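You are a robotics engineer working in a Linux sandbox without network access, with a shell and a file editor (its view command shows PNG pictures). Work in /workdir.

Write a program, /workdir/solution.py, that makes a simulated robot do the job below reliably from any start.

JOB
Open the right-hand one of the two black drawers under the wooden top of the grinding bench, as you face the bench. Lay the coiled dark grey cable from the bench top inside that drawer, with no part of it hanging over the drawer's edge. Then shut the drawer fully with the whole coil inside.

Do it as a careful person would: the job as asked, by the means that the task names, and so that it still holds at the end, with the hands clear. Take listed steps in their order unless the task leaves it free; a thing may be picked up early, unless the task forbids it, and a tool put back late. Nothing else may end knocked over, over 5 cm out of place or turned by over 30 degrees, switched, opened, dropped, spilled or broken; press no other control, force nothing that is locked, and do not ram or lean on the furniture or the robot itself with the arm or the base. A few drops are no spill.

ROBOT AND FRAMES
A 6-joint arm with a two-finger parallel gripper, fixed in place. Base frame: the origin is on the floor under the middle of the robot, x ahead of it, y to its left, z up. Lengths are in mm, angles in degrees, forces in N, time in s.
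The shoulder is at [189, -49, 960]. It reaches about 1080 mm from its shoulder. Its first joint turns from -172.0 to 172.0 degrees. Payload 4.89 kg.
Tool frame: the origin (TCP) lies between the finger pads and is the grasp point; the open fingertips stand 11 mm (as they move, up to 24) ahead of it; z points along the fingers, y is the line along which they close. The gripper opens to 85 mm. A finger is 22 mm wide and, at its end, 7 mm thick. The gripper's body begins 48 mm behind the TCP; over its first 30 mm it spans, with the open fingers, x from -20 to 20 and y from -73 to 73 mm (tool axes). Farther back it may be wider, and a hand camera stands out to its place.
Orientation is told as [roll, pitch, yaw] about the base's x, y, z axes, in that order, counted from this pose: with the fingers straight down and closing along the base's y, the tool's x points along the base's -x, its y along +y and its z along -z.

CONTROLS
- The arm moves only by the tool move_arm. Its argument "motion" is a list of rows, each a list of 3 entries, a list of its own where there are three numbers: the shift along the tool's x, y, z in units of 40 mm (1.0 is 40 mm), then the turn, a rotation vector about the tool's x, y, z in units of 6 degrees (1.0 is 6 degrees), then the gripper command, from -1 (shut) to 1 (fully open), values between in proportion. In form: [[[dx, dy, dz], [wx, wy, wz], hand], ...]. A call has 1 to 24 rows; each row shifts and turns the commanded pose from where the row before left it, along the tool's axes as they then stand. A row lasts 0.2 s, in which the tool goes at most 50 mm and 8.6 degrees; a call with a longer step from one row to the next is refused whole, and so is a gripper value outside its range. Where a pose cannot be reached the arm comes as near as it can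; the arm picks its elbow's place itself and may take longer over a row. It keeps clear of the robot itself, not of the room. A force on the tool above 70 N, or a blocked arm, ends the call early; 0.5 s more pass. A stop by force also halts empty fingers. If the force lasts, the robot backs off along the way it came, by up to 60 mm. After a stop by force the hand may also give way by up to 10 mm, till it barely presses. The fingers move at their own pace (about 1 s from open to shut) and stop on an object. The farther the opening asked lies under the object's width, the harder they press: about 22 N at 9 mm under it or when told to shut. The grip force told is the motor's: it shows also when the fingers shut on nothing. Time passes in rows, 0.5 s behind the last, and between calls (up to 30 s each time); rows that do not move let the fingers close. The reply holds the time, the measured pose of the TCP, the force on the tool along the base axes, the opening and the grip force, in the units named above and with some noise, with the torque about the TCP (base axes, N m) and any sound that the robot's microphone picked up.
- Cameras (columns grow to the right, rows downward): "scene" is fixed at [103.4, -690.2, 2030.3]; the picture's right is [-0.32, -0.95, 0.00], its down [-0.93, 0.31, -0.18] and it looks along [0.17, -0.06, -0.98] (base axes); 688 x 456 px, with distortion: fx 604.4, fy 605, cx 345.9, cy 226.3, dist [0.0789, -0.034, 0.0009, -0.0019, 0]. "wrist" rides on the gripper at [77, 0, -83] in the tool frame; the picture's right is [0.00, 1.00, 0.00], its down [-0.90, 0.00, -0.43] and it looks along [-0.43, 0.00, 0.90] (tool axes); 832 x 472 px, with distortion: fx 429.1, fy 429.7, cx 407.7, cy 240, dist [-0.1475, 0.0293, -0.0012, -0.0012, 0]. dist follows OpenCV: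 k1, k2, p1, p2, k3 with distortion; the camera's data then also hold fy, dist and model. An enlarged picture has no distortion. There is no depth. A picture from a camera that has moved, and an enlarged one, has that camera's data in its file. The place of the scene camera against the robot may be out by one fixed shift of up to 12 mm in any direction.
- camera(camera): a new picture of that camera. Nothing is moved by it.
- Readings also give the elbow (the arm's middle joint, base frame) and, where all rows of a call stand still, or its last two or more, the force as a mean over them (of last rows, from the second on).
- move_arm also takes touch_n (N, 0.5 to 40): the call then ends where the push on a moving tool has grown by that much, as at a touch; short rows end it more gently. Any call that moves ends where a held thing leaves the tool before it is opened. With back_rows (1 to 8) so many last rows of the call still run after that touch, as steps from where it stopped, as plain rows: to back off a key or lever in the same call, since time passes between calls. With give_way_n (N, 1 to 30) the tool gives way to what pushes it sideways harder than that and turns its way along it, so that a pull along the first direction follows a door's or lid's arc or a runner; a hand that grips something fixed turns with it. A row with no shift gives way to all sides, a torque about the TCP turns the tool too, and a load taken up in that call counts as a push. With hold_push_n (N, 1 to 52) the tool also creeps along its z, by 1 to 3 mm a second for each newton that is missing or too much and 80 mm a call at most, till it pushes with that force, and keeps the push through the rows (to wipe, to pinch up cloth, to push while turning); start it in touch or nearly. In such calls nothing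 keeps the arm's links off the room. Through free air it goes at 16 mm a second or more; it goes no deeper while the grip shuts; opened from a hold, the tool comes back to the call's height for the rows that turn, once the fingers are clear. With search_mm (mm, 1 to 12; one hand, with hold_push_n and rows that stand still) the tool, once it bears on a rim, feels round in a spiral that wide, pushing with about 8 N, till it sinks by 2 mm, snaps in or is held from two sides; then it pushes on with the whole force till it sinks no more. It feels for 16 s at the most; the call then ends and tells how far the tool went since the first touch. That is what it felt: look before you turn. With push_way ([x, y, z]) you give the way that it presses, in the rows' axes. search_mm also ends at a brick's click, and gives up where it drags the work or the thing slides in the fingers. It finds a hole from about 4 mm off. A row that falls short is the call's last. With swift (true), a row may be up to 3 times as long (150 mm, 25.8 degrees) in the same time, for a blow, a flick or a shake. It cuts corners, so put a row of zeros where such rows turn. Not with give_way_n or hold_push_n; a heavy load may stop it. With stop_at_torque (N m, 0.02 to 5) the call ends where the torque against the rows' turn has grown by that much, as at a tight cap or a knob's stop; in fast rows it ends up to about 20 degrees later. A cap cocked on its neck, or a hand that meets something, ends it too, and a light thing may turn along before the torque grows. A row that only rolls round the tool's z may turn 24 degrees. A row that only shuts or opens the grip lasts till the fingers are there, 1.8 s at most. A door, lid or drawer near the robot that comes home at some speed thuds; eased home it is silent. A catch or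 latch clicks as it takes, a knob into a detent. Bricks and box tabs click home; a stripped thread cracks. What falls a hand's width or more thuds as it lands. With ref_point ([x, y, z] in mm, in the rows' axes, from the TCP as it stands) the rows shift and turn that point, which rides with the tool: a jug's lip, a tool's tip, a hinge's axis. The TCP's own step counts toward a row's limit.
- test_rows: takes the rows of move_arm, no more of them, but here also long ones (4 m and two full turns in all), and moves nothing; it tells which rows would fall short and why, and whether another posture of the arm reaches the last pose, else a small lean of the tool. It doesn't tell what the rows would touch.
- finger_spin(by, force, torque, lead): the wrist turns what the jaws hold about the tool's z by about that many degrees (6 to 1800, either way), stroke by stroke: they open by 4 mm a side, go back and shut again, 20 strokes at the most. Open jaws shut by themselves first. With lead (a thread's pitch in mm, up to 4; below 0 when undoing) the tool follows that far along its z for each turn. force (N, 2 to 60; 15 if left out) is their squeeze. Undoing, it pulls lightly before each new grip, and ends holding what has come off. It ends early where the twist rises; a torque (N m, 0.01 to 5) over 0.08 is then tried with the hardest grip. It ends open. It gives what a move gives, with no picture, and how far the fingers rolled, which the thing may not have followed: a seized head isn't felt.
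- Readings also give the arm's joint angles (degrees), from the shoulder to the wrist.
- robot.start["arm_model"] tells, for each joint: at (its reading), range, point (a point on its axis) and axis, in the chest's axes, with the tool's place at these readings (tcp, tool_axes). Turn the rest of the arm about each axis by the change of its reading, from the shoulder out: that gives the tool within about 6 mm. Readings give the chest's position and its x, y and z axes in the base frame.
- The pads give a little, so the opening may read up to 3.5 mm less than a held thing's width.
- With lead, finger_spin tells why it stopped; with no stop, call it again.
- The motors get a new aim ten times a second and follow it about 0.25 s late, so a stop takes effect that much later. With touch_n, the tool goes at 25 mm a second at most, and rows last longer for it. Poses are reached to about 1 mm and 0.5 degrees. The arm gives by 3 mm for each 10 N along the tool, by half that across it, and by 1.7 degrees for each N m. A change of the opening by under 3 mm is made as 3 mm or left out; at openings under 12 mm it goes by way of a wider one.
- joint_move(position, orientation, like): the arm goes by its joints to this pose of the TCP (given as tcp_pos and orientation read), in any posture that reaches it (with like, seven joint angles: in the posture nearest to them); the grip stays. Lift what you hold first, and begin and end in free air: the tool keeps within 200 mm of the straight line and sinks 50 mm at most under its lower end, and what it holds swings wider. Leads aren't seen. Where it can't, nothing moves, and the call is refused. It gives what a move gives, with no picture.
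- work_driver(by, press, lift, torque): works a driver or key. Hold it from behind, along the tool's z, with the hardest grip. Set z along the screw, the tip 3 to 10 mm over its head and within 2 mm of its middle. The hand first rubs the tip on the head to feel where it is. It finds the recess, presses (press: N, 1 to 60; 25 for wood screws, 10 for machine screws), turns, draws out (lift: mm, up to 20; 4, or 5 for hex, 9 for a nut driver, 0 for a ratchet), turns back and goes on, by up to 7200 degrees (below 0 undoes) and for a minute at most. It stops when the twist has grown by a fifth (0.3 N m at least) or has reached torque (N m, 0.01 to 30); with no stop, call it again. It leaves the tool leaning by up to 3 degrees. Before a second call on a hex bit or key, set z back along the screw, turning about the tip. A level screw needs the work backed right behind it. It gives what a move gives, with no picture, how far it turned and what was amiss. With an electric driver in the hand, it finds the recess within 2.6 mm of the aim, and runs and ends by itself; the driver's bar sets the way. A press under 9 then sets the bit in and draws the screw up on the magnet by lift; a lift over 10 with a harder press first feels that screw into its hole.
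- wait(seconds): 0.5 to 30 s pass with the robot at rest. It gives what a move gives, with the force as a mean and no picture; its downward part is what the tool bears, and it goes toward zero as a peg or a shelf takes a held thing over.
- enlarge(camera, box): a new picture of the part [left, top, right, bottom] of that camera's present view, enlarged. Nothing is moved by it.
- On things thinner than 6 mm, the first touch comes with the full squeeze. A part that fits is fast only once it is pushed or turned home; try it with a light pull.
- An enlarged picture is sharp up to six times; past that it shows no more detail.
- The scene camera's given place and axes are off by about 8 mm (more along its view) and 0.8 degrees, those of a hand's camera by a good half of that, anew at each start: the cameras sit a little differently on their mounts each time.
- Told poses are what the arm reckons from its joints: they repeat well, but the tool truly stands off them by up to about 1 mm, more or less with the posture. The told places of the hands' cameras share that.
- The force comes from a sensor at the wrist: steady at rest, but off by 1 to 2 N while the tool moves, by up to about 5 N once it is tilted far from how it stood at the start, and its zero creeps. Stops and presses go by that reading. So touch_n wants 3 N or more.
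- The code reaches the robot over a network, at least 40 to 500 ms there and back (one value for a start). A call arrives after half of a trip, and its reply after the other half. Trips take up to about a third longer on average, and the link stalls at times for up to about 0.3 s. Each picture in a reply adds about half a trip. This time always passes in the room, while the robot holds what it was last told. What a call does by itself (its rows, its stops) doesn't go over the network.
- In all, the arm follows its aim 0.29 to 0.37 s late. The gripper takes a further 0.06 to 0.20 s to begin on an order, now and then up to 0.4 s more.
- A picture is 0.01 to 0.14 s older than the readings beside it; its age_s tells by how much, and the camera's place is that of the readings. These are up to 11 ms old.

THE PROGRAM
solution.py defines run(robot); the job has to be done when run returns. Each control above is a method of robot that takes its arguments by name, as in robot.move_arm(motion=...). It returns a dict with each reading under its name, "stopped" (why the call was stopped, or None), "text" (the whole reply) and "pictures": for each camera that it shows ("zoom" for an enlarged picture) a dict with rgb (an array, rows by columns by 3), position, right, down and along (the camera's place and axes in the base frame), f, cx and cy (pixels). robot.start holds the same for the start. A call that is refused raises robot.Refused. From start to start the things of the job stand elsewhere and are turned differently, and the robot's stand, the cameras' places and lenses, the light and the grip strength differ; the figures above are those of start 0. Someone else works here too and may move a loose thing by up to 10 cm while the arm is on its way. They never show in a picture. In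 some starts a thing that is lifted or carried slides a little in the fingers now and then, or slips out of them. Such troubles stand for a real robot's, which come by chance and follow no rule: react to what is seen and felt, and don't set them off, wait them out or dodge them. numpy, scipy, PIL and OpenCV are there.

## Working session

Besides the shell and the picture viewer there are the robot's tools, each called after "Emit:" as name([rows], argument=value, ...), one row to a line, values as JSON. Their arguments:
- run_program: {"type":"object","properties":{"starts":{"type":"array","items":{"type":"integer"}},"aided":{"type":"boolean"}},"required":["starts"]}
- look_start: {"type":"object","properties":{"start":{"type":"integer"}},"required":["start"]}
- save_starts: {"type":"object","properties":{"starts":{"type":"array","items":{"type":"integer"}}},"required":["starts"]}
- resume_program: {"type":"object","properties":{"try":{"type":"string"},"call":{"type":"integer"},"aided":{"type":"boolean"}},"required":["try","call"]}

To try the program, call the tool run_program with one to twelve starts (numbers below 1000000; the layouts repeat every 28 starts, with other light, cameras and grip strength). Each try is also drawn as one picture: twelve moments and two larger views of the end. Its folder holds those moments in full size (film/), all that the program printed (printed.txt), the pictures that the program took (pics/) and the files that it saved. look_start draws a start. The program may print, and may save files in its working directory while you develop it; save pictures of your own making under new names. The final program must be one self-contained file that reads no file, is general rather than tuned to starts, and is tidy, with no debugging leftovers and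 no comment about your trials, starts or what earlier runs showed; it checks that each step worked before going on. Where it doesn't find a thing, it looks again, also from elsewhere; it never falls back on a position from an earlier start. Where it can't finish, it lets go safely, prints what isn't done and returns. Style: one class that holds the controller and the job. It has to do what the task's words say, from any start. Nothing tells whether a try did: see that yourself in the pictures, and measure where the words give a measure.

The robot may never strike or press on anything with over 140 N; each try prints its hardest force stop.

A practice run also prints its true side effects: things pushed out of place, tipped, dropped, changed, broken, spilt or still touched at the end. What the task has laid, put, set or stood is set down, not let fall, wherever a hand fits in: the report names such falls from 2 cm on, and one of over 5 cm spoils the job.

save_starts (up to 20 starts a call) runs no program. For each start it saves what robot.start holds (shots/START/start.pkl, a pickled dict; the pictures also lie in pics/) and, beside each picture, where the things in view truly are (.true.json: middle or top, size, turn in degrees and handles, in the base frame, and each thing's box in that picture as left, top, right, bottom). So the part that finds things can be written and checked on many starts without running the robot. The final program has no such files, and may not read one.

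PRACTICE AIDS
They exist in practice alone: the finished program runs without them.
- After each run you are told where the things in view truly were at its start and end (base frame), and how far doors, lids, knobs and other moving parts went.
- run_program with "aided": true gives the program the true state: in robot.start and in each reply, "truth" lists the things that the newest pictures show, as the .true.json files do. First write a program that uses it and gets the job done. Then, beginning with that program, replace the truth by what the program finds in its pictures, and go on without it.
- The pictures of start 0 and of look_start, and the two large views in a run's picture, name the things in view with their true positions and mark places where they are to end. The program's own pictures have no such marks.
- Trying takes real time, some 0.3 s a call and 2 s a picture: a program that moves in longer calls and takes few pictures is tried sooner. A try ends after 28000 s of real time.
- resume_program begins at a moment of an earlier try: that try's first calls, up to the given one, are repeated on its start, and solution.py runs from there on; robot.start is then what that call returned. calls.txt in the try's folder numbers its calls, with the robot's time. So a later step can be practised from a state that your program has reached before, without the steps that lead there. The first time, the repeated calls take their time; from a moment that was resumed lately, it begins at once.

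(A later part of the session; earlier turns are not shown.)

View /workdir/viz/a.png

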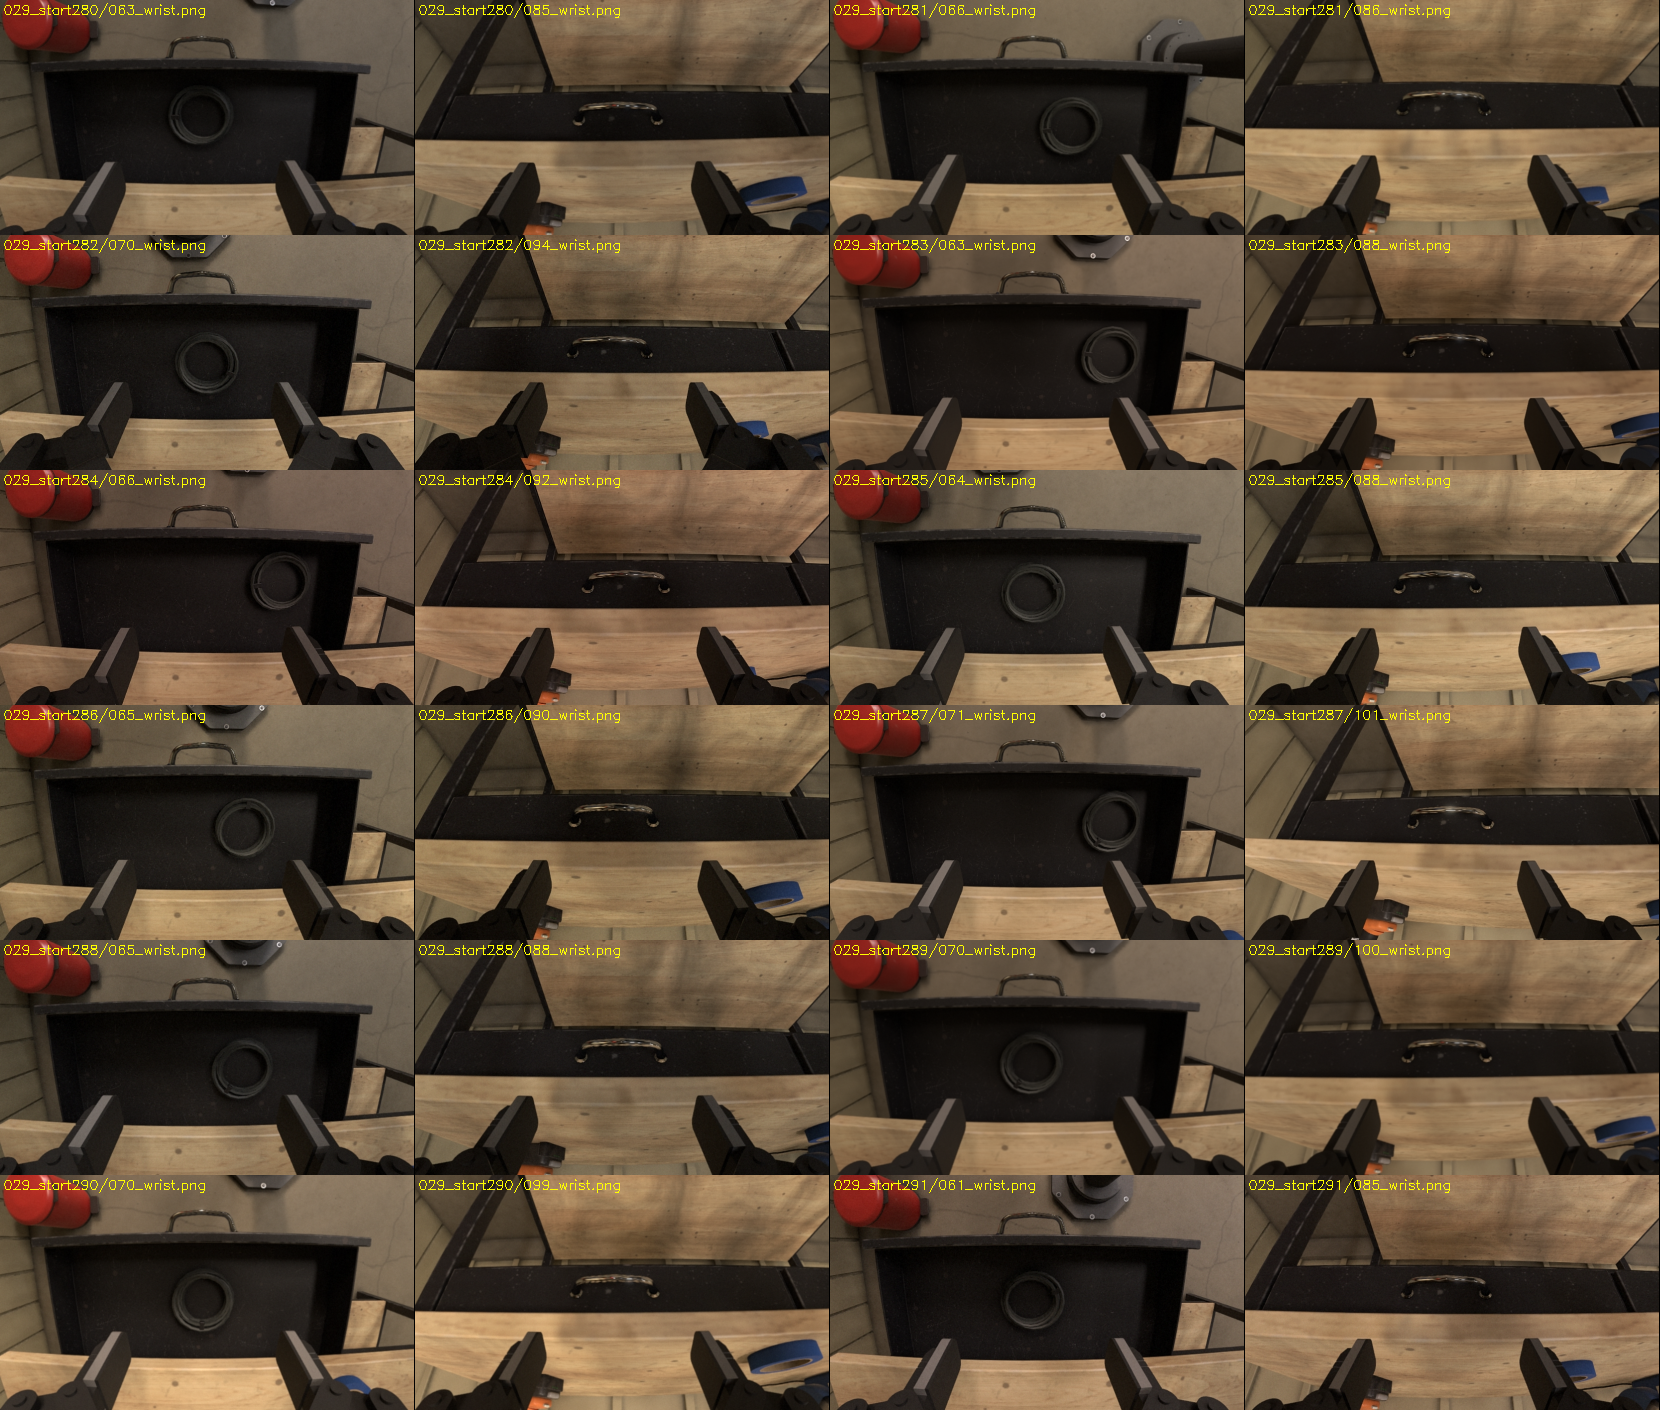

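```bash
cd /workdir; sed -n 1,420p solution.py
```

```text
"""Open the bench's right-hand drawer, lay the coiled cable in it and shut it again.

Lengths are in mm and angles in degrees; a pose is a 4 x 4 matrix. Places are given in the
bench frame: its origin is on the floor under the middle of the top's front edge, x points to
the right as one faces the bench, y to the wall and z up.
"""
import itertools
from types import SimpleNamespace

import cv2
import numpy as np
from scipy import ndimage
from scipy.spatial.transform import Rotation

X, Y, Z = range(3)
UP = np.array([0.0, 0.0, 1.0])


class CableJob:
    """The arm's controller and the job. A step that fails raises RuntimeError."""

    # The arm and its stand. Joint vectors leave out the reading of the fixed third joint.
    UPPER_ARM, FOREARM, WRIST_SIDE, WRIST_LINK, HAND = 425.0, 392.0, 134.0, 100.0, 242.0
    JOINT_LOW = np.array([-167, -90, 10, -62, 12, -172])
    JOINT_HIGH = np.array([167, 108, 160, 270, 165, 172])
    CHECK_STEPS = np.array([1.7, 1.7, 2.2, 4.0, 5.0, 9.0])
    FINGERS_DOWN = np.diag([-1.0, 1.0, -1.0, 1.0])
    STAND = np.array([[[-115, -225, 0], [195, 145, 800]],
                      [[-105, -200, 0], [-55, -150, 2000]]], float)
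    FOOT_DROP, FOOT_RADIUS = 100.0, 120.0
    WIDE_OPEN, MARGIN = 85.0, 20.0

    # The build of the bench and what is kept clear of round it: its top, its frame, two walls
    # and whatever stands on the floor. Boxes are given by their lowest and highest corners.
    HALF_WIDTH, DEPTH, TOP, TOP_UNDERSIDE = 750.0, 650.0, 900.0, 860.0
    FURNITURE = np.array([[[-750, 0, 860], [750, 650, 900]],
                          [[-690, 45, 0], [690, 650, 860]],
                          [[-2000, 650, 0], [2000, 900, 2500]],
                          [[1300, -2000, 0], [1500, 900, 2500]],
                          [[-2000, -2000, 0], [1500, 900, 550]]], float)
    UNMAPPED = np.array([[[-750, 60, 900], [750, 650, 1200]]], float)
    HANDLE = np.array([329.0, 6.0, 798.0])

    # The build of a drawer, from the middle of its handle's bar: front, sides and floor.
    DRAWER = np.array([[[-328, 39, -60], [328, 62, 60]],
                       [[-328, 39, -60], [-309, 500, 55]],
                       [[309, 39, -60], [328, 500, 55]],
                       [[-328, 39, -60], [328, 500, -51]]], float)
    BOW = np.array([[[-72, -6, -7], [72, 39, 7]]], float)
    RIM = np.array([50.5, 48.0])
    DRAWER_GRIP, DRAWER_BITE, DRAWER_HOVER = (7.0, 28.0), 6.0, 48.0
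    BAR_GAP, LOOSE_GAP, RIM_GAP = 36.0, 30.0, 50.0
    STAGES = (60.0, 100.0, 135.0, 165.0)
    OPEN_TRAVELS, LEAST_TRAVEL, CATCH = (290.0, 270.0, 255.0, 240.0), 230.0, 24.0

    # The coil: a ring with a round wall.
    RING, WALL = 56.0, 11.0
    WALL_GRIP, WALL_GAP, RELEASE_GAP = (13.0, 32.0), 52.0, 42.0
    HOVER, CARRY_HEIGHT = 70.0, 1000.0

    # The map of the things on the top: its cells, and the tilts and leans of further views.
    VOXEL = 10.0
    SIDE_VIEWS = ((50, -45), (45, 35), (15, -30), (15, 20))

    def __init__(self, robot):
        self.robot = robot
        self.reading = robot.start
        model = robot.start["arm_model"]
        self.shoulder = np.add(robot.start["chest position"], model["point"][0])
        self.aim = self.measured_pose()     # the commanded pose, in the base frame
        self.gap = self.WIDE_OPEN           # the commanded opening
        self.bench = np.eye(4)              # the bench frame in the base frame
        self.handle = self.HANDLE.copy()    # the middle of the bar with the drawer shut
        self.travel = 0.0                   # how far the drawer stands open
        self.travel_known = True            # False from a grip on the handle to the next look
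        self.shut_view = None               # the hand camera's view of the shut drawer
        self.top_views = []                 # hand camera views of the bench top
        self.side_views = []                # the sides from which the top is yet to be seen
        self.room_on_top = None             # distances to the things that stand there
        self.holding = None                 # "coil" or "drawer"
        self.coil_state = "untouched"       # then "lifted" and "laid"
        self.release_gap = self.BAR_GAP     # the opening at which the hand leaves the drawer
        self.refused_postures = []          # joint angles past which the arm would not go
        self.tried_bearings = []            # where round the coil it has been gripped before
        self.random = np.random.default_rng(0)
        pictures = robot.start["pictures"]
        self.camera_mount = np.linalg.inv(self.aim) @ self.camera_pose(pictures["wrist"])
        self.camera_error = np.eye(4)       # the hand camera's true pose from its told one
        self.first_views = [self.develop(pictures["scene"], on_hand=False),
                            self.develop(pictures["wrist"])]

    # ------------------------------------------------------------------ geometry

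    @staticmethod
    def shift(x=0.0, y=0.0, z=0.0):
        offset = np.stack(np.broadcast_arrays(x, y, z), -1)
        pose = np.broadcast_to(np.eye(4), offset.shape[:-1] + (4, 4)).copy()
        pose[..., :3, 3] = offset
        return pose

    @staticmethod
    def turn(axis, degrees):
        angle, i, j = np.radians(degrees), (axis + 1) % 3, (axis + 2) % 3
        pose = np.broadcast_to(np.eye(4), np.shape(angle) + (4, 4)).copy()
        pose[..., i, i] = pose[..., j, j] = np.cos(angle)
        pose[..., j, i], pose[..., i, j] = np.sin(angle), -np.sin(angle)
        return pose

    @staticmethod
    def place(pose, points):
        """Points (..., n, 3) of a frame, given in the frame in which it has this pose."""
        return points @ np.swapaxes(pose[..., :3, :3], -1, -2) + pose[..., None, :3, 3]

    @staticmethod
    def combinations(*values):
        """Every combination of the values, as one array for each argument."""
        return np.array(list(itertools.product(*values)), float).T

    @staticmethod
    def cheapest(cost, allowed, count):
        """The indices of at most so many of the allowed choices, the cheapest first."""
        return np.flatnonzero(allowed)[np.argsort(cost[allowed])[:count]]

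    @staticmethod
    def ring(radius, count):
        angles = np.arange(count) * 2 * np.pi / count
        return radius * np.stack([np.cos(angles), np.sin(angles), 0 * angles], -1)

    @staticmethod
    def line(start, end, count):
        """Poses on the straight way from start to end, both included."""
        parts = np.linspace(0, 1, count)[:, None]
        twist = Rotation.from_matrix(start[:3, :3].T @ end[:3, :3]).as_rotvec()
        poses = np.tile(start, (count, 1, 1))
        poses[:, :3, :3] = start[:3, :3] @ Rotation.from_rotvec(parts * twist).as_matrix()
        poses[:, :3, 3] += parts * (end[:3, 3] - start[:3, 3])
        return poses

    @staticmethod
    def steps(poses):
        """The shifts and rotation vectors from each pose to the next, in its own axes."""
        moves = np.linalg.inv(poses[:-1]) @ poses[1:]
        return moves[:, :3, 3], Rotation.from_matrix(moves[:, :3, :3]).as_rotvec(degrees=True)

    # ------------------------------------------------------------------ the arm

    def measured_pose(self):
        pose = self.shift(*self.reading["tcp_pos"])
        pose[:3, :3] = Rotation.from_euler("xyz", self.reading["orientation"],
                                           degrees=True).as_matrix()
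        return pose @ self.FINGERS_DOWN

    def joints(self):
        return np.delete(np.array(self.reading["joint angles"], float), 2)

    def on_bench(self, pose):
        return np.linalg.inv(self.bench) @ pose

    def stand(self):
        """The shoulder's place in the bench frame."""
        return self.on_bench(self.shift(*self.shoulder))[:3, 3]

    def links(self, joints):
        """Base frame poses of the upper arm, the forearm, the wrist and the tool."""
        pan, lift, elbow, pitch, side, roll = np.moveaxis(joints, -1, 0)
        upper = self.shift(*self.shoulder) @ self.turn(Z, pan) @ self.turn(Y, lift)
        fore = upper @ self.shift(z=self.UPPER_ARM) @ self.turn(Y, elbow)
        wrist = fore @ self.shift(0, self.WRIST_SIDE, self.FOREARM) @ self.turn(Y, -pitch)
        tool = (wrist @ self.shift(self.WRIST_LINK) @ self.turn(X, 90 - side)
                @ self.FINGERS_DOWN @ self.turn(Z, roll) @ self.shift(z=self.HAND))
        return upper, fore, wrist, tool

    def solve(self, poses):
        """Joint angles for tool poses, elbow up and facing them; NaN where there are none."""
        poses = self.bench @ poses
        x, y, z = np.moveaxis(poses[..., :3, 3] - self.HAND * poses[..., :3, 2] - self.shoulder,
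                              -1, 0)
        with np.errstate(invalid="ignore"):
            ahead = np.sqrt(x * x + y * y - self.WRIST_SIDE ** 2)
            pan = np.degrees(np.arctan2(y, x) - np.arctan2(self.WRIST_SIDE, ahead))
            hand = self.turn(Z, -pan) @ poses @ self.FINGERS_DOWN
            side = np.degrees(np.arccos(-hand[..., 1, 2]))
            roll = -np.degrees(np.arctan2(hand[..., 1, 0], hand[..., 1, 1]))
            slope = np.arctan2(hand[..., 0, 2], hand[..., 2, 2])
            out, up = ahead - self.WRIST_LINK * np.cos(slope), z + self.WRIST_LINK * np.sin(slope)
            elbow = np.arccos((out * out + up * up - self.UPPER_ARM ** 2 - self.FOREARM ** 2)
                              / (2 * self.UPPER_ARM * self.FOREARM))
            lift = np.arctan2(out, up) - np.arctan2(self.FOREARM * np.sin(elbow),
                                                    self.UPPER_ARM + self.FOREARM * np.cos(elbow))
            joints = np.stack([pan, *np.degrees([lift, elbow, lift + elbow - slope]), side, roll],
                              -1)
            usable = ((joints > self.JOINT_LOW) & (joints < self.JOINT_HIGH)).all(-1) & (ahead > 90)
        return np.where(usable[..., None], joints, np.nan)

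    @staticmethod
    def finger_reach(gap):
        """How far the fingertips stand ahead of the TCP at this opening."""
        return np.sqrt(57.5 ** 2 - (gap / 2 - 5.5) ** 2) - 33.0

    def body(self, joints, gap):
        """The arm as groups of spheres, each as (centres in the base frame, radii)."""
        half, tip = gap / 2, self.finger_reach(gap)
        crank = np.array([57 + gap / 14, -64 - gap / 3.7])
        knuckle = np.array([half + 25, tip - 51])
        pad = [(half + 4, tip - back, 4.5) for back in (4, 13, 23, 33)]
        finger = [(half + 11, tip - 41, 9), (*knuckle, 8), (*(knuckle + crank) / 2, 10),
                  (*crank, 10), (half / 2 + 10, -52, 12)]
        pads, fingers = ([(x, side * y, z, r) for y, z, r in part
                          for x in (-7, 7) for side in (-1, 1)] for part in (pad, finger))
        groups = {
            "upper": (0, [(0, 0, 0, 78), (0, 70, 0, 64), (0, 145, 0, 68), (0, 145, 425, 66),
                          (0, 70, 425, 60)] + [(0, 138, z, 52) for z in range(70, 400, 70)]),
            "fore": (1, [(0, 7, 0, 62), (0, -10, 392, 48)]
                     + [(0, 7, z, 45) for z in range(70, 370, 55)]),
            "wrist": (2, [(0, -65, 0, 44), (-15, 0, 0, 48), (50, 0, 0, 44)]),
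            "flange": (3, [(0, 0, z, 46) for z in (-262, -225, -185)]),
            "hand": (3, fingers + [(0, 0, -148, 42), (0, 0, -105, 44), (0, -22, -76, 24),
                                   (0, 22, -76, 24), (80, 0, -93, 25), (52, 0, -110, 16),
                                   (-34, 0, -102, 22)]),
            "pads": (3, pads)}
        links = self.links(joints)
        return {name: (self.place(links[link], np.array(spheres)[:, :3]), np.array(spheres)[:, 3])
                for name, (link, spheres) in groups.items()}

    # ------------------------------------------------------------------ clearance

    @staticmethod
    def box_distance(points, boxes):
        """The signed distance from each point to the nearest box."""
        nearest = np.inf
        for low, high in boxes:
            x, y, z = np.moveaxis(np.maximum(low - points, points - high), -1, 0)
            outside = np.sqrt(sum(np.maximum(side, 0) ** 2 for side in (x, y, z)))
            nearest = np.minimum(nearest, outside + np.minimum(np.maximum(np.maximum(x, y), z), 0))
        return nearest

    def thing_distance(self, points):
        """The distance from each point to the things on the bench top."""
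        if self.room_on_top is None:
            return self.box_distance(points, self.UNMAPPED)
        cells = (points - [-self.HALF_WIDTH, 0, self.TOP]) / self.VOXEL - 0.5
        inside = np.clip(cells, 0, np.array(self.room_on_top.shape) - 1)
        room = ndimage.map_coordinates(self.room_on_top, np.moveaxis(inside, -1, 0), order=1)
        return np.hypot(room, np.linalg.norm(cells - inside, axis=-1) * self.VOXEL)

    def room_distance(self, points, travel, touching=False):
        """The distance from each point to the bench, the drawer and the things on the top.

        With touching, what is meant to be touched (top, drawer floor, handle) is left out."""
        in_drawer = points - self.handle + np.multiply.outer(travel, [0, 1, 0])[..., None, :]
        lifted = np.maximum(points, [-np.inf, -np.inf, self.TOP + 50])
        over_top = (points[..., Y:Z] > 0) & (points[..., Z:] > self.TOP - 20)
        furniture = np.where(over_top, lifted, points) if touching else points
        drawer = self.DRAWER[:3] if touching else np.vstack([self.DRAWER, self.BOW])
        return np.minimum.reduce([self.box_distance(furniture, self.FURNITURE),
                                  self.box_distance(in_drawer, drawer),
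                                  self.thing_distance(points)])

    def clearance(self, joints, gap, travel=None, touching=False):
        """How far the arm stays from the room, itself and its limits; -inf where out of reach."""
        reached = np.isfinite(joints).all(-1)
        travel = np.broadcast_to(self.travel if travel is None else travel, reached.shape)
        result = np.full(reached.shape, -np.inf)
        joints = joints[reached]
        body, to_bench = self.body(joints, gap), np.linalg.inv(self.bench)
        distances = [4 + 4 * np.minimum(joints - self.JOINT_LOW, self.JOINT_HIGH - joints)]
        for name, (centres, radii) in body.items():
            spare = {"pads": 0, "hand": 5}.get(name, 12)
            distances.append(self.room_distance(self.place(to_bench, centres), travel[reached],
                                                touching and name == "pads") - radii - spare)
            stand = self.STAND[1:] if name == "upper" else self.STAND
            distances.append(self.box_distance(centres, stand) - radii - 4)
            if name != "upper":
                from_foot = np.linalg.norm(centres - self.shoulder + self.FOOT_DROP * UP, axis=-1)
                distances.append(from_foot - radii - self.FOOT_RADIUS)
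        for first, second, spare in (("wrist", "upper", 5), ("flange", "upper", 10),
                                     ("hand", "upper", 20), ("hand", "fore", 30)):
            (ours, our_radii), (theirs, their_radii) = body[first], body[second]
            apart = np.linalg.norm(ours[:, :, None] - theirs[:, None], axis=-1)
            distances.append((apart - their_radii).min(-1) - our_radii - spare)
        for posture in self.refused_postures:
            apart = np.linalg.norm(joints - posture, axis=-1, keepdims=True)
            distances.append(np.maximum(2 * apart - 16, 0))
        result[reached] = np.concatenate(distances, -1).min(-1)
        return result

    def path_clearance(self, poses, gap, travel=None, touching=False):
        """The least clearance along paths of tool poses (..., n, 4, 4)."""
        joints = self.solve(poses)
        unbroken = (np.abs(np.diff(joints, axis=-2)) < 40).all((-1, -2))
        joints = np.where(unbroken[..., None, None], joints, np.nan)
        return self.clearance(joints, gap, travel, touching).min(-1)

    # ------------------------------------------------------------------ motion

    def follow(self, poses, **options):
        """Take the tool through these base frame poses, one to a row. False if it stopped."""
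        for first in range(0, len(poses), 24):
            part = np.concatenate([self.aim[None], poses[first:first + 24]])
            hand = float(2 * self.gap / self.WIDE_OPEN - 1)
            rows = [[(shift / 40).tolist(), (twist / 6).tolist(), hand]
                    for shift, twist in zip(*self.steps(part))]
            self.reading = self.robot.move_arm(motion=rows, **options)
            self.aim = part[-1]
            fell_short = "out of reach" in self.reading["text"]
            if fell_short:
                self.refused_postures.append(self.joints())
            if fell_short or self.reading["stopped"]:
                way = np.concatenate([self.line(a, b, 30) for a, b in zip(part, part[1:])])
                off = np.linalg.norm((way - self.measured_pose())[:, :3] * [80, 80, 80, 1],
                                     axis=(1, 2))
                self.aim = way[off.argmin()] if off.min() < 6 else self.measured_pose()
                return False
        return True

    def move(self, pose, step=30.0, **options):
        """Move straight to a pose, step mm to a row. False if the move stopped early."""
        end = self.bench @ pose
        shift, twist = map(np.linalg.norm, self.steps(np.array([self.aim, end])))
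        count = int(max(shift / step, twist / 7)) + 2
        return self.follow(self.line(self.aim, end, count)[1:], **options)

    def move_by(self, offset, **options):
        return self.move(self.shift(*offset) @ self.on_bench(self.aim), **options)

    def set_gap(self, gap):
        """Work the fingers with the arm at rest; gives the opening that they end at."""
        self.gap = gap
        self.follow(self.aim[None])
        return self.reading["opening"]

    def ways_clear(self, starts, stops, ends):
        """Which joint space lines keep their distance; less will do near the route's ends."""
        counts = np.linalg.norm((stops - starts) / self.CHECK_STEPS, axis=-1).astype(int) + 2
        joints = np.concatenate([np.linspace(*line) for line in zip(starts, stops, counts)])
        from_ends, clear = np.linalg.norm(joints[:, None] - ends, axis=-1), True
        opening = self.reading["opening"]
        for gap in [self.gap] if abs(self.gap - opening) < 3 else [self.gap, opening]:
            needed = (self.clearance(ends, gap) - 1.5 + 0.4 * from_ends).min(-1)
            clear = clear & (self.clearance(joints, gap) >= np.minimum(needed, self.MARGIN))
        return np.logical_and.reduceat(clear, np.cumsum(counts) - counts)

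    def branches(self, tree, aims, ends, reach=np.inf):
        """For each aim, the tree's nearest way taken on toward it; None where that is blocked."""
        tips = np.array([way[-1] for way in tree])
        apart = np.linalg.norm(aims[:, None] - tips, axis=-1)
        nearest, share = apart.argmin(1), 1 / np.maximum(apart.min(1) / reach, 1)
        stops = tips[nearest] + (aims - tips[nearest]) * share[:, None]
        clear = self.ways_clear(tips[nearest], stops, ends)
        return [[*tree[index], stop] if free else None
                for index, stop, free in zip(nearest, stops, clear)]

    def shorten(self, way, ends):
        """Cut the corners of a way, from each of its ends in turn."""
        for _ in range(2):
            rest = np.vstack([np.linspace(a, b, 4)[1:] for a, b in zip(way, way[1:])])
            way = [way[0]]
            while len(rest):
                clear = self.ways_clear(np.broadcast_to(way[-1], rest.shape), rest, ends)
                farthest = np.flatnonzero(clear).max(initial=0)
                way, rest = [*way, rest[farthest]], rest[farthest + 1:]
            way.reverse()
        return np.array(way)

    def route(self, goal):
        """Joint waypoints that lead clear of everything to the goal, or None.

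        A tree of clear ways grows from each end till the two can be joined."""
        ends = np.array([self.joints(), goal])
        if self.ways_clear(ends[:1], ends[1:], ends)[0]:
            return ends[1:]
        trees = [[[end]] for end in ends]
        for side in [0, 1] * 25:
            parts = np.clip(self.random.uniform(-0.3, 1.3, (60, 1)), 0, 1)
            scatter = (self.random.normal(size=(60, 6)) * [15, 18, 22, 22, 14, 14]
                       * self.random.uniform(0.15, 1.8, (60, 1)))
            aims = ends[0] + (goal - ends[0]) * parts + scatter
            grown = [way for way in self.branches(trees[side], aims, ends, 25) if way]
            if not grown:
                continue
            trees[side] += grown
            met = self.branches(trees[1 - side], np.array([way[-1] for way in grown]), ends)
            ways = [ours + theirs[-2::-1] for ours, theirs in zip(grown, met) if theirs]
            if ways:
                way = min(ways, key=lambda way: np.linalg.norm(np.diff(way, axis=0), axis=1).sum())
                return self.shorten(way[::-1] if side else way, ends)[1:]
        return None

    def go_to(self, pose):
        """Travel through free air to a pose. False if no clear way leads there."""
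        if np.abs((self.aim - self.measured_pose())[:3] * [150, 150, 150, 1]).max() > 3:
            self.aim = self.measured_pose()
        goal = self.solve(pose)
        waypoints = self.route(goal) if np.isfinite(goal).all() else None
        if waypoints is None:
            return False
        for start, end in zip([self.joints(), *waypoints], waypoints):
            fine = self.links(np.linspace(start, end, 101))[-1]
            shift, twist = (np.linalg.norm(s, axis=1).max() * 100 for s in self.steps(fine))
            count = int(max(shift / 40, twist / 7.2, np.abs(end - start).max() / 8)) + 2
            if not self.follow(self.links(np.linspace(start, end, count))[-1][1:]):
                raise RuntimeError("the arm was held up on its way")
        return True

    def stand_up(self, toward):
        """Raise the arm by its joints into the working posture, facing a base frame point."""
        facing = np.degrees(np.arctan2(*(toward - self.shoulder)[1::-1])) - 17
        for pan, lift in itertools.product((facing, self.joints()[0], 0), (-10, 5, -25)):
            pan = np.clip(pan, -100, 120)
            joints = np.array([pan, lift, 70 - lift, 70, 90, 0])
            pose = self.links(joints)[-1]
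            angles = Rotation.from_matrix((pose @ self.FINGERS_DOWN)[:3, :3])
            try:
                self.reading = self.robot.joint_move(
                    position=pose[:3, 3].tolist(), like=np.insert(joints, 2, 0).tolist(),
                    orientation=angles.as_euler("xyz", degrees=True).tolist())
            except self.robot.Refused:
                continue
            self.aim = self.measured_pose()
            if np.abs(self.joints() - joints).max() < 5:
```

Emit:
run_program(starts=[292,293,294,295,296,297,298,299,300,301,302,303])

```text
start 292: the program ran to its end; ended at 216 s after 81 calls; force stops 0; side effects: none; picture: runs/030_start292/film.png
truly, at the start (base frame, mm): right grinding bench drawer middle [608.0, -578.0, 778.0], slid to 0.0 (shut 0.0, open 415.0); coiled grey lead middle [730.0, -626.0, 911.0], turned -105.0 degrees; cordless drill middle [528.0, -746.0, 1011.0], turned 65.0 degrees
truly, at the end (base frame, mm): right grinding bench drawer middle [608.0, -578.0, 778.0], slid to 0.0 (shut 0.0, open 415.0); masking tape middle [812.0, -388.0, 912.0], turned 45.0 degrees
truly, parts that move: right grinding bench drawer slides from 0 (shut) to 415 (open) mm: 0 at the start, 0 to 290.6 on the way, 0 at the end
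The coil lies in the right-hand drawer, and the drawer is shut.

start 293: the program ran to its end; ended at 167 s after 70 calls; force stops 0; side effects: none; picture: runs/030_start293/film.png
truly, at the start (base frame, mm): right grinding bench drawer middle [466.0, -932.0, 778.0], slid to 0.0 (shut 0.0, open 415.0); coiled grey lead middle [590.0, -826.0, 911.0], turned 100.0 degrees
truly, at the end (base frame, mm): right grinding bench drawer middle [466.0, -932.0, 778.0], slid to 0.0 (shut 0.0, open 415.0); cordless drill middle [387.0, -1100.0, 1011.0], turned 65.0 degrees
truly, parts that move: right grinding bench drawer slides from 0 (shut) to 415 (open) mm: 0 at the start, 0 to 285.9 on the way, 0 at the end
The coil lies in the right-hand drawer, and the drawer is shut.

start 294: the program ran to its end; ended at 182 s after 76 calls; force stops 0; side effects: none; picture: runs/030_start294/film.png
truly, at the start (base frame, mm): right grinding bench drawer middle [395.0, -932.0, 778.0], slid to 0.0 (shut 0.0, open 415.0); coiled grey lead middle [478.0, -793.0, 911.0], turned 103.0 degrees
truly, at the end (base frame, mm): right grinding bench drawer middle [395.0, -932.0, 778.0], slid to 0.0 (shut 0.0, open 415.0)
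truly, parts that move: right grinding bench drawer slides from 0 (shut) to 415 (open) mm: 0 at the start, 0 to 287.4 on the way, 0 at the end
The coil lies in the right-hand drawer, and the drawer is shut.

start 295: the program ran to its end; ended at 192 s after 81 calls; force stops 0; side effects: none; picture: runs/030_start295/film.png
truly, at the start (base frame, mm): right grinding bench drawer middle [678.0, -507.0, 778.0], slid to 0.0 (shut 0.0, open 415.0); coiled grey lead middle [813.0, -491.0, 911.0], turned -2.0 degrees; cordless drill middle [599.0, -676.0, 1011.0], turned 65.0 degrees
truly, at the end (base frame, mm): right grinding bench drawer middle [678.0, -507.0, 778.0], slid to -0.0 (shut 0.0, open 415.0)
truly, parts that move: right grinding bench drawer slides from 0 (shut) to 415 (open) mm: 0 at the start, 0 to 287.1 on the way, -0 at the end
The coil lies in the right-hand drawer, and the drawer is shut.

start 296: the program ran to its end; ended at 171 s after 76 calls; force stops 0; side effects: none; picture: runs/030_start296/film.png
truly, at the start (base frame, mm): right grinding bench drawer middle [829.0, 788.0, 778.0], slid to 0.0 (shut 0.0, open 415.0); coiled grey lead middle [534.0, 927.0, 911.0], turned 99.0 degrees; hand brush middle [100.0, 720.0, 939.0], turned -175.0 degrees
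truly, at the end (base frame, mm): right grinding bench drawer middle [829.0, 788.0, 778.0], slid to 0.0 (shut 0.0, open 415.0)
truly, parts that move: right grinding bench drawer slides from 0 (shut) to 415 (open) mm: 0 at the start, 0 to 287 on the way, 0 at the end; bench grinder wheels turns from 0 (shut) to 180 (open) degrees: 0 at the start, 0 to 0 on the way, 0 at the end; bench grinder switch turns from -7 (shut) to 7 (open) degrees: -7 at the start, -7 to -7 on the way, -7 at the end; left grinding bench drawer slides from 0 (shut) to 415 (open) mm: 0 at the start, 0 to 0 on the way, 0 at the end
The coil lies in the right-hand drawer, and the drawer is shut.

start 297: the program ran to its end; ended at 149 s after 63 calls; force stops 0; side effects: none; picture: runs/030_start297/film.png
truly, at the start (base frame, mm): right grinding bench drawer middle [379.0, 938.0, 778.0], slid to 0.0 (shut 0.0, open 415.0); coiled grey lead middle [219.0, 882.0, 911.0], turned 30.0 degrees
truly, at the end (base frame, mm): right grinding bench drawer middle [379.0, 938.0, 778.0], slid to -0.0 (shut 0.0, open 415.0)
truly, parts that move: right grinding bench drawer slides from 0 (shut) to 415 (open) mm: 0 at the start, 0 to 288.5 on the way, -0 at the end
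The coil lies in the right-hand drawer, and the drawer is shut.

start 298: the program ran to its end; ended at 153 s after 67 calls; force stops 0; side effects: none; picture: runs/030_start298/film.png
truly, at the start (base frame, mm): right grinding bench drawer middle [820.0, -649.0, 778.0], slid to 0.0 (shut 0.0, open 415.0); coiled grey lead middle [704.0, -613.0, 911.0], turned 138.0 degrees
truly, at the end (base frame, mm): right grinding bench drawer middle [820.0, -649.0, 778.0], slid to 0.0 (shut 0.0, open 415.0); masking tape middle [963.0, -397.0, 912.0], turned 45.0 degrees; cordless drill middle [741.0, -817.0, 1011.0], turned 65.0 degrees
truly, parts that move: right grinding bench drawer slides from 0 (shut) to 415 (open) mm: 0 at the start, 0 to 286.2 on the way, 0 at the end
The coil lies in the right-hand drawer, and the drawer is shut.

start 299: the program ran to its end; ended at 170 s after 70 calls; force stops 0; side effects: none; picture: runs/030_start299/film.png
truly, at the start (base frame, mm): right grinding bench drawer middle [431.0, -967.0, 778.0], slid to 0.0 (shut 0.0, open 415.0); coiled grey lead middle [440.0, -832.0, 911.0], turned -117.0 degrees
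truly, at the end (base frame, mm): right grinding bench drawer middle [431.0, -967.0, 778.0], slid to 0.0 (shut 0.0, open 415.0); masking tape middle [527.0, -668.0, 912.0], turned 45.0 degrees; cordless drill middle [351.0, -1135.0, 1011.0], turned 65.0 degrees
truly, parts that move: right grinding bench drawer slides from 0 (shut) to 415 (open) mm: 0 at the start, 0 to 288.3 on the way, 0 at the end
The coil lies in the right-hand drawer, and the drawer is shut.

start 300: the program ran to its end; ended at 186 s after 83 calls; force stops 0; side effects: none; picture: runs/030_start300/film.png
truly, at the start (base frame, mm): right grinding bench drawer middle [719.0, 396.0, 778.0], slid to 0.0 (shut 0.0, open 415.0); coiled grey lead middle [875.0, 596.0, 911.0], turned 70.0 degrees
truly, at the end (base frame, mm): right grinding bench drawer middle [719.0, 396.0, 778.0], slid to 0.0 (shut 0.0, open 415.0); cordless drill middle [888.0, 316.0, 1011.0], turned 155.0 degrees
truly, parts that move: right grinding bench drawer slides from 0 (shut) to 415 (open) mm: 0 at the start, 0 to 287.9 on the way, 0 at the end
Trouble while trying to lay the coil in it: the coil slipped out of the fingers.
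The coil lies in the right-hand drawer, and the drawer is shut.

start 301: the program ran to its end; ended at 174 s after 81 calls; force stops 0; side effects: none; picture: runs/030_start301/film.png
truly, at the start (base frame, mm): right grinding bench drawer middle [395.0, -861.0, 778.0], slid to 0.0 (shut 0.0, open 415.0); coiled grey lead middle [340.0, -753.0, 911.0], turned 115.0 degrees; masking tape middle [510.0, -581.0, 912.0], turned 45.0 degrees
truly, at the end (base frame, mm): right grinding bench drawer middle [395.0, -861.0, 778.0], slid to 0.0 (shut 0.0, open 415.0); masking tape middle [510.0, -581.0, 912.0], turned 45.0 degrees; cordless drill middle [316.0, -1029.0, 1011.0], turned 65.0 degrees
truly, parts that move: right grinding bench drawer slides from 0 (shut) to 415 (open) mm: 0 at the start, 0 to 287.4 on the way, 0 at the end
The coil lies in the right-hand drawer, and the drawer is shut.

start 302: the program ran to its end; ended at 167 s after 77 calls; force stops 0; side effects: none; picture: runs/030_start302/film.png
truly, at the start (base frame, mm): right grinding bench drawer middle [431.0, -896.0, 778.0], slid to 0.0 (shut 0.0, open 415.0); coiled grey lead middle [354.0, -798.0, 911.0], turned -59.0 degrees
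truly, at the end (base frame, mm): right grinding bench drawer middle [431.0, -896.0, 778.0], slid to 0.0 (shut 0.0, open 415.0); cordless drill middle [351.0, -1065.0, 1011.0], turned 65.0 degrees
truly, parts that move: right grinding bench drawer slides from 0 (shut) to 415 (open) mm: 0 at the start, 0 to 286.5 on the way, 0 at the end
The coil lies in the right-hand drawer, and the drawer is shut.

start 303: the program ran to its end; ended at 170 s after 66 calls; force stops 0; side effects: none; picture: runs/030_start303/film.png
truly, at the start (base frame, mm): right grinding bench drawer middle [838.0, -179.0, 778.0], slid to 0.0 (shut 0.0, open 415.0); coiled grey lead middle [1044.0, -107.0, 911.0], turned 148.0 degrees
truly, at the end (base frame, mm): right grinding bench drawer middle [838.0, -179.0, 778.0], slid to 0.1 (shut 0.0, open 415.0)
truly, parts that move: right grinding bench drawer slides from 0 (shut) to 415 (open) mm: 0 at the start, 0 to 286 on the way, 0.1 at the end
The coil lies in the right-hand drawer, and the drawer is shut.
```

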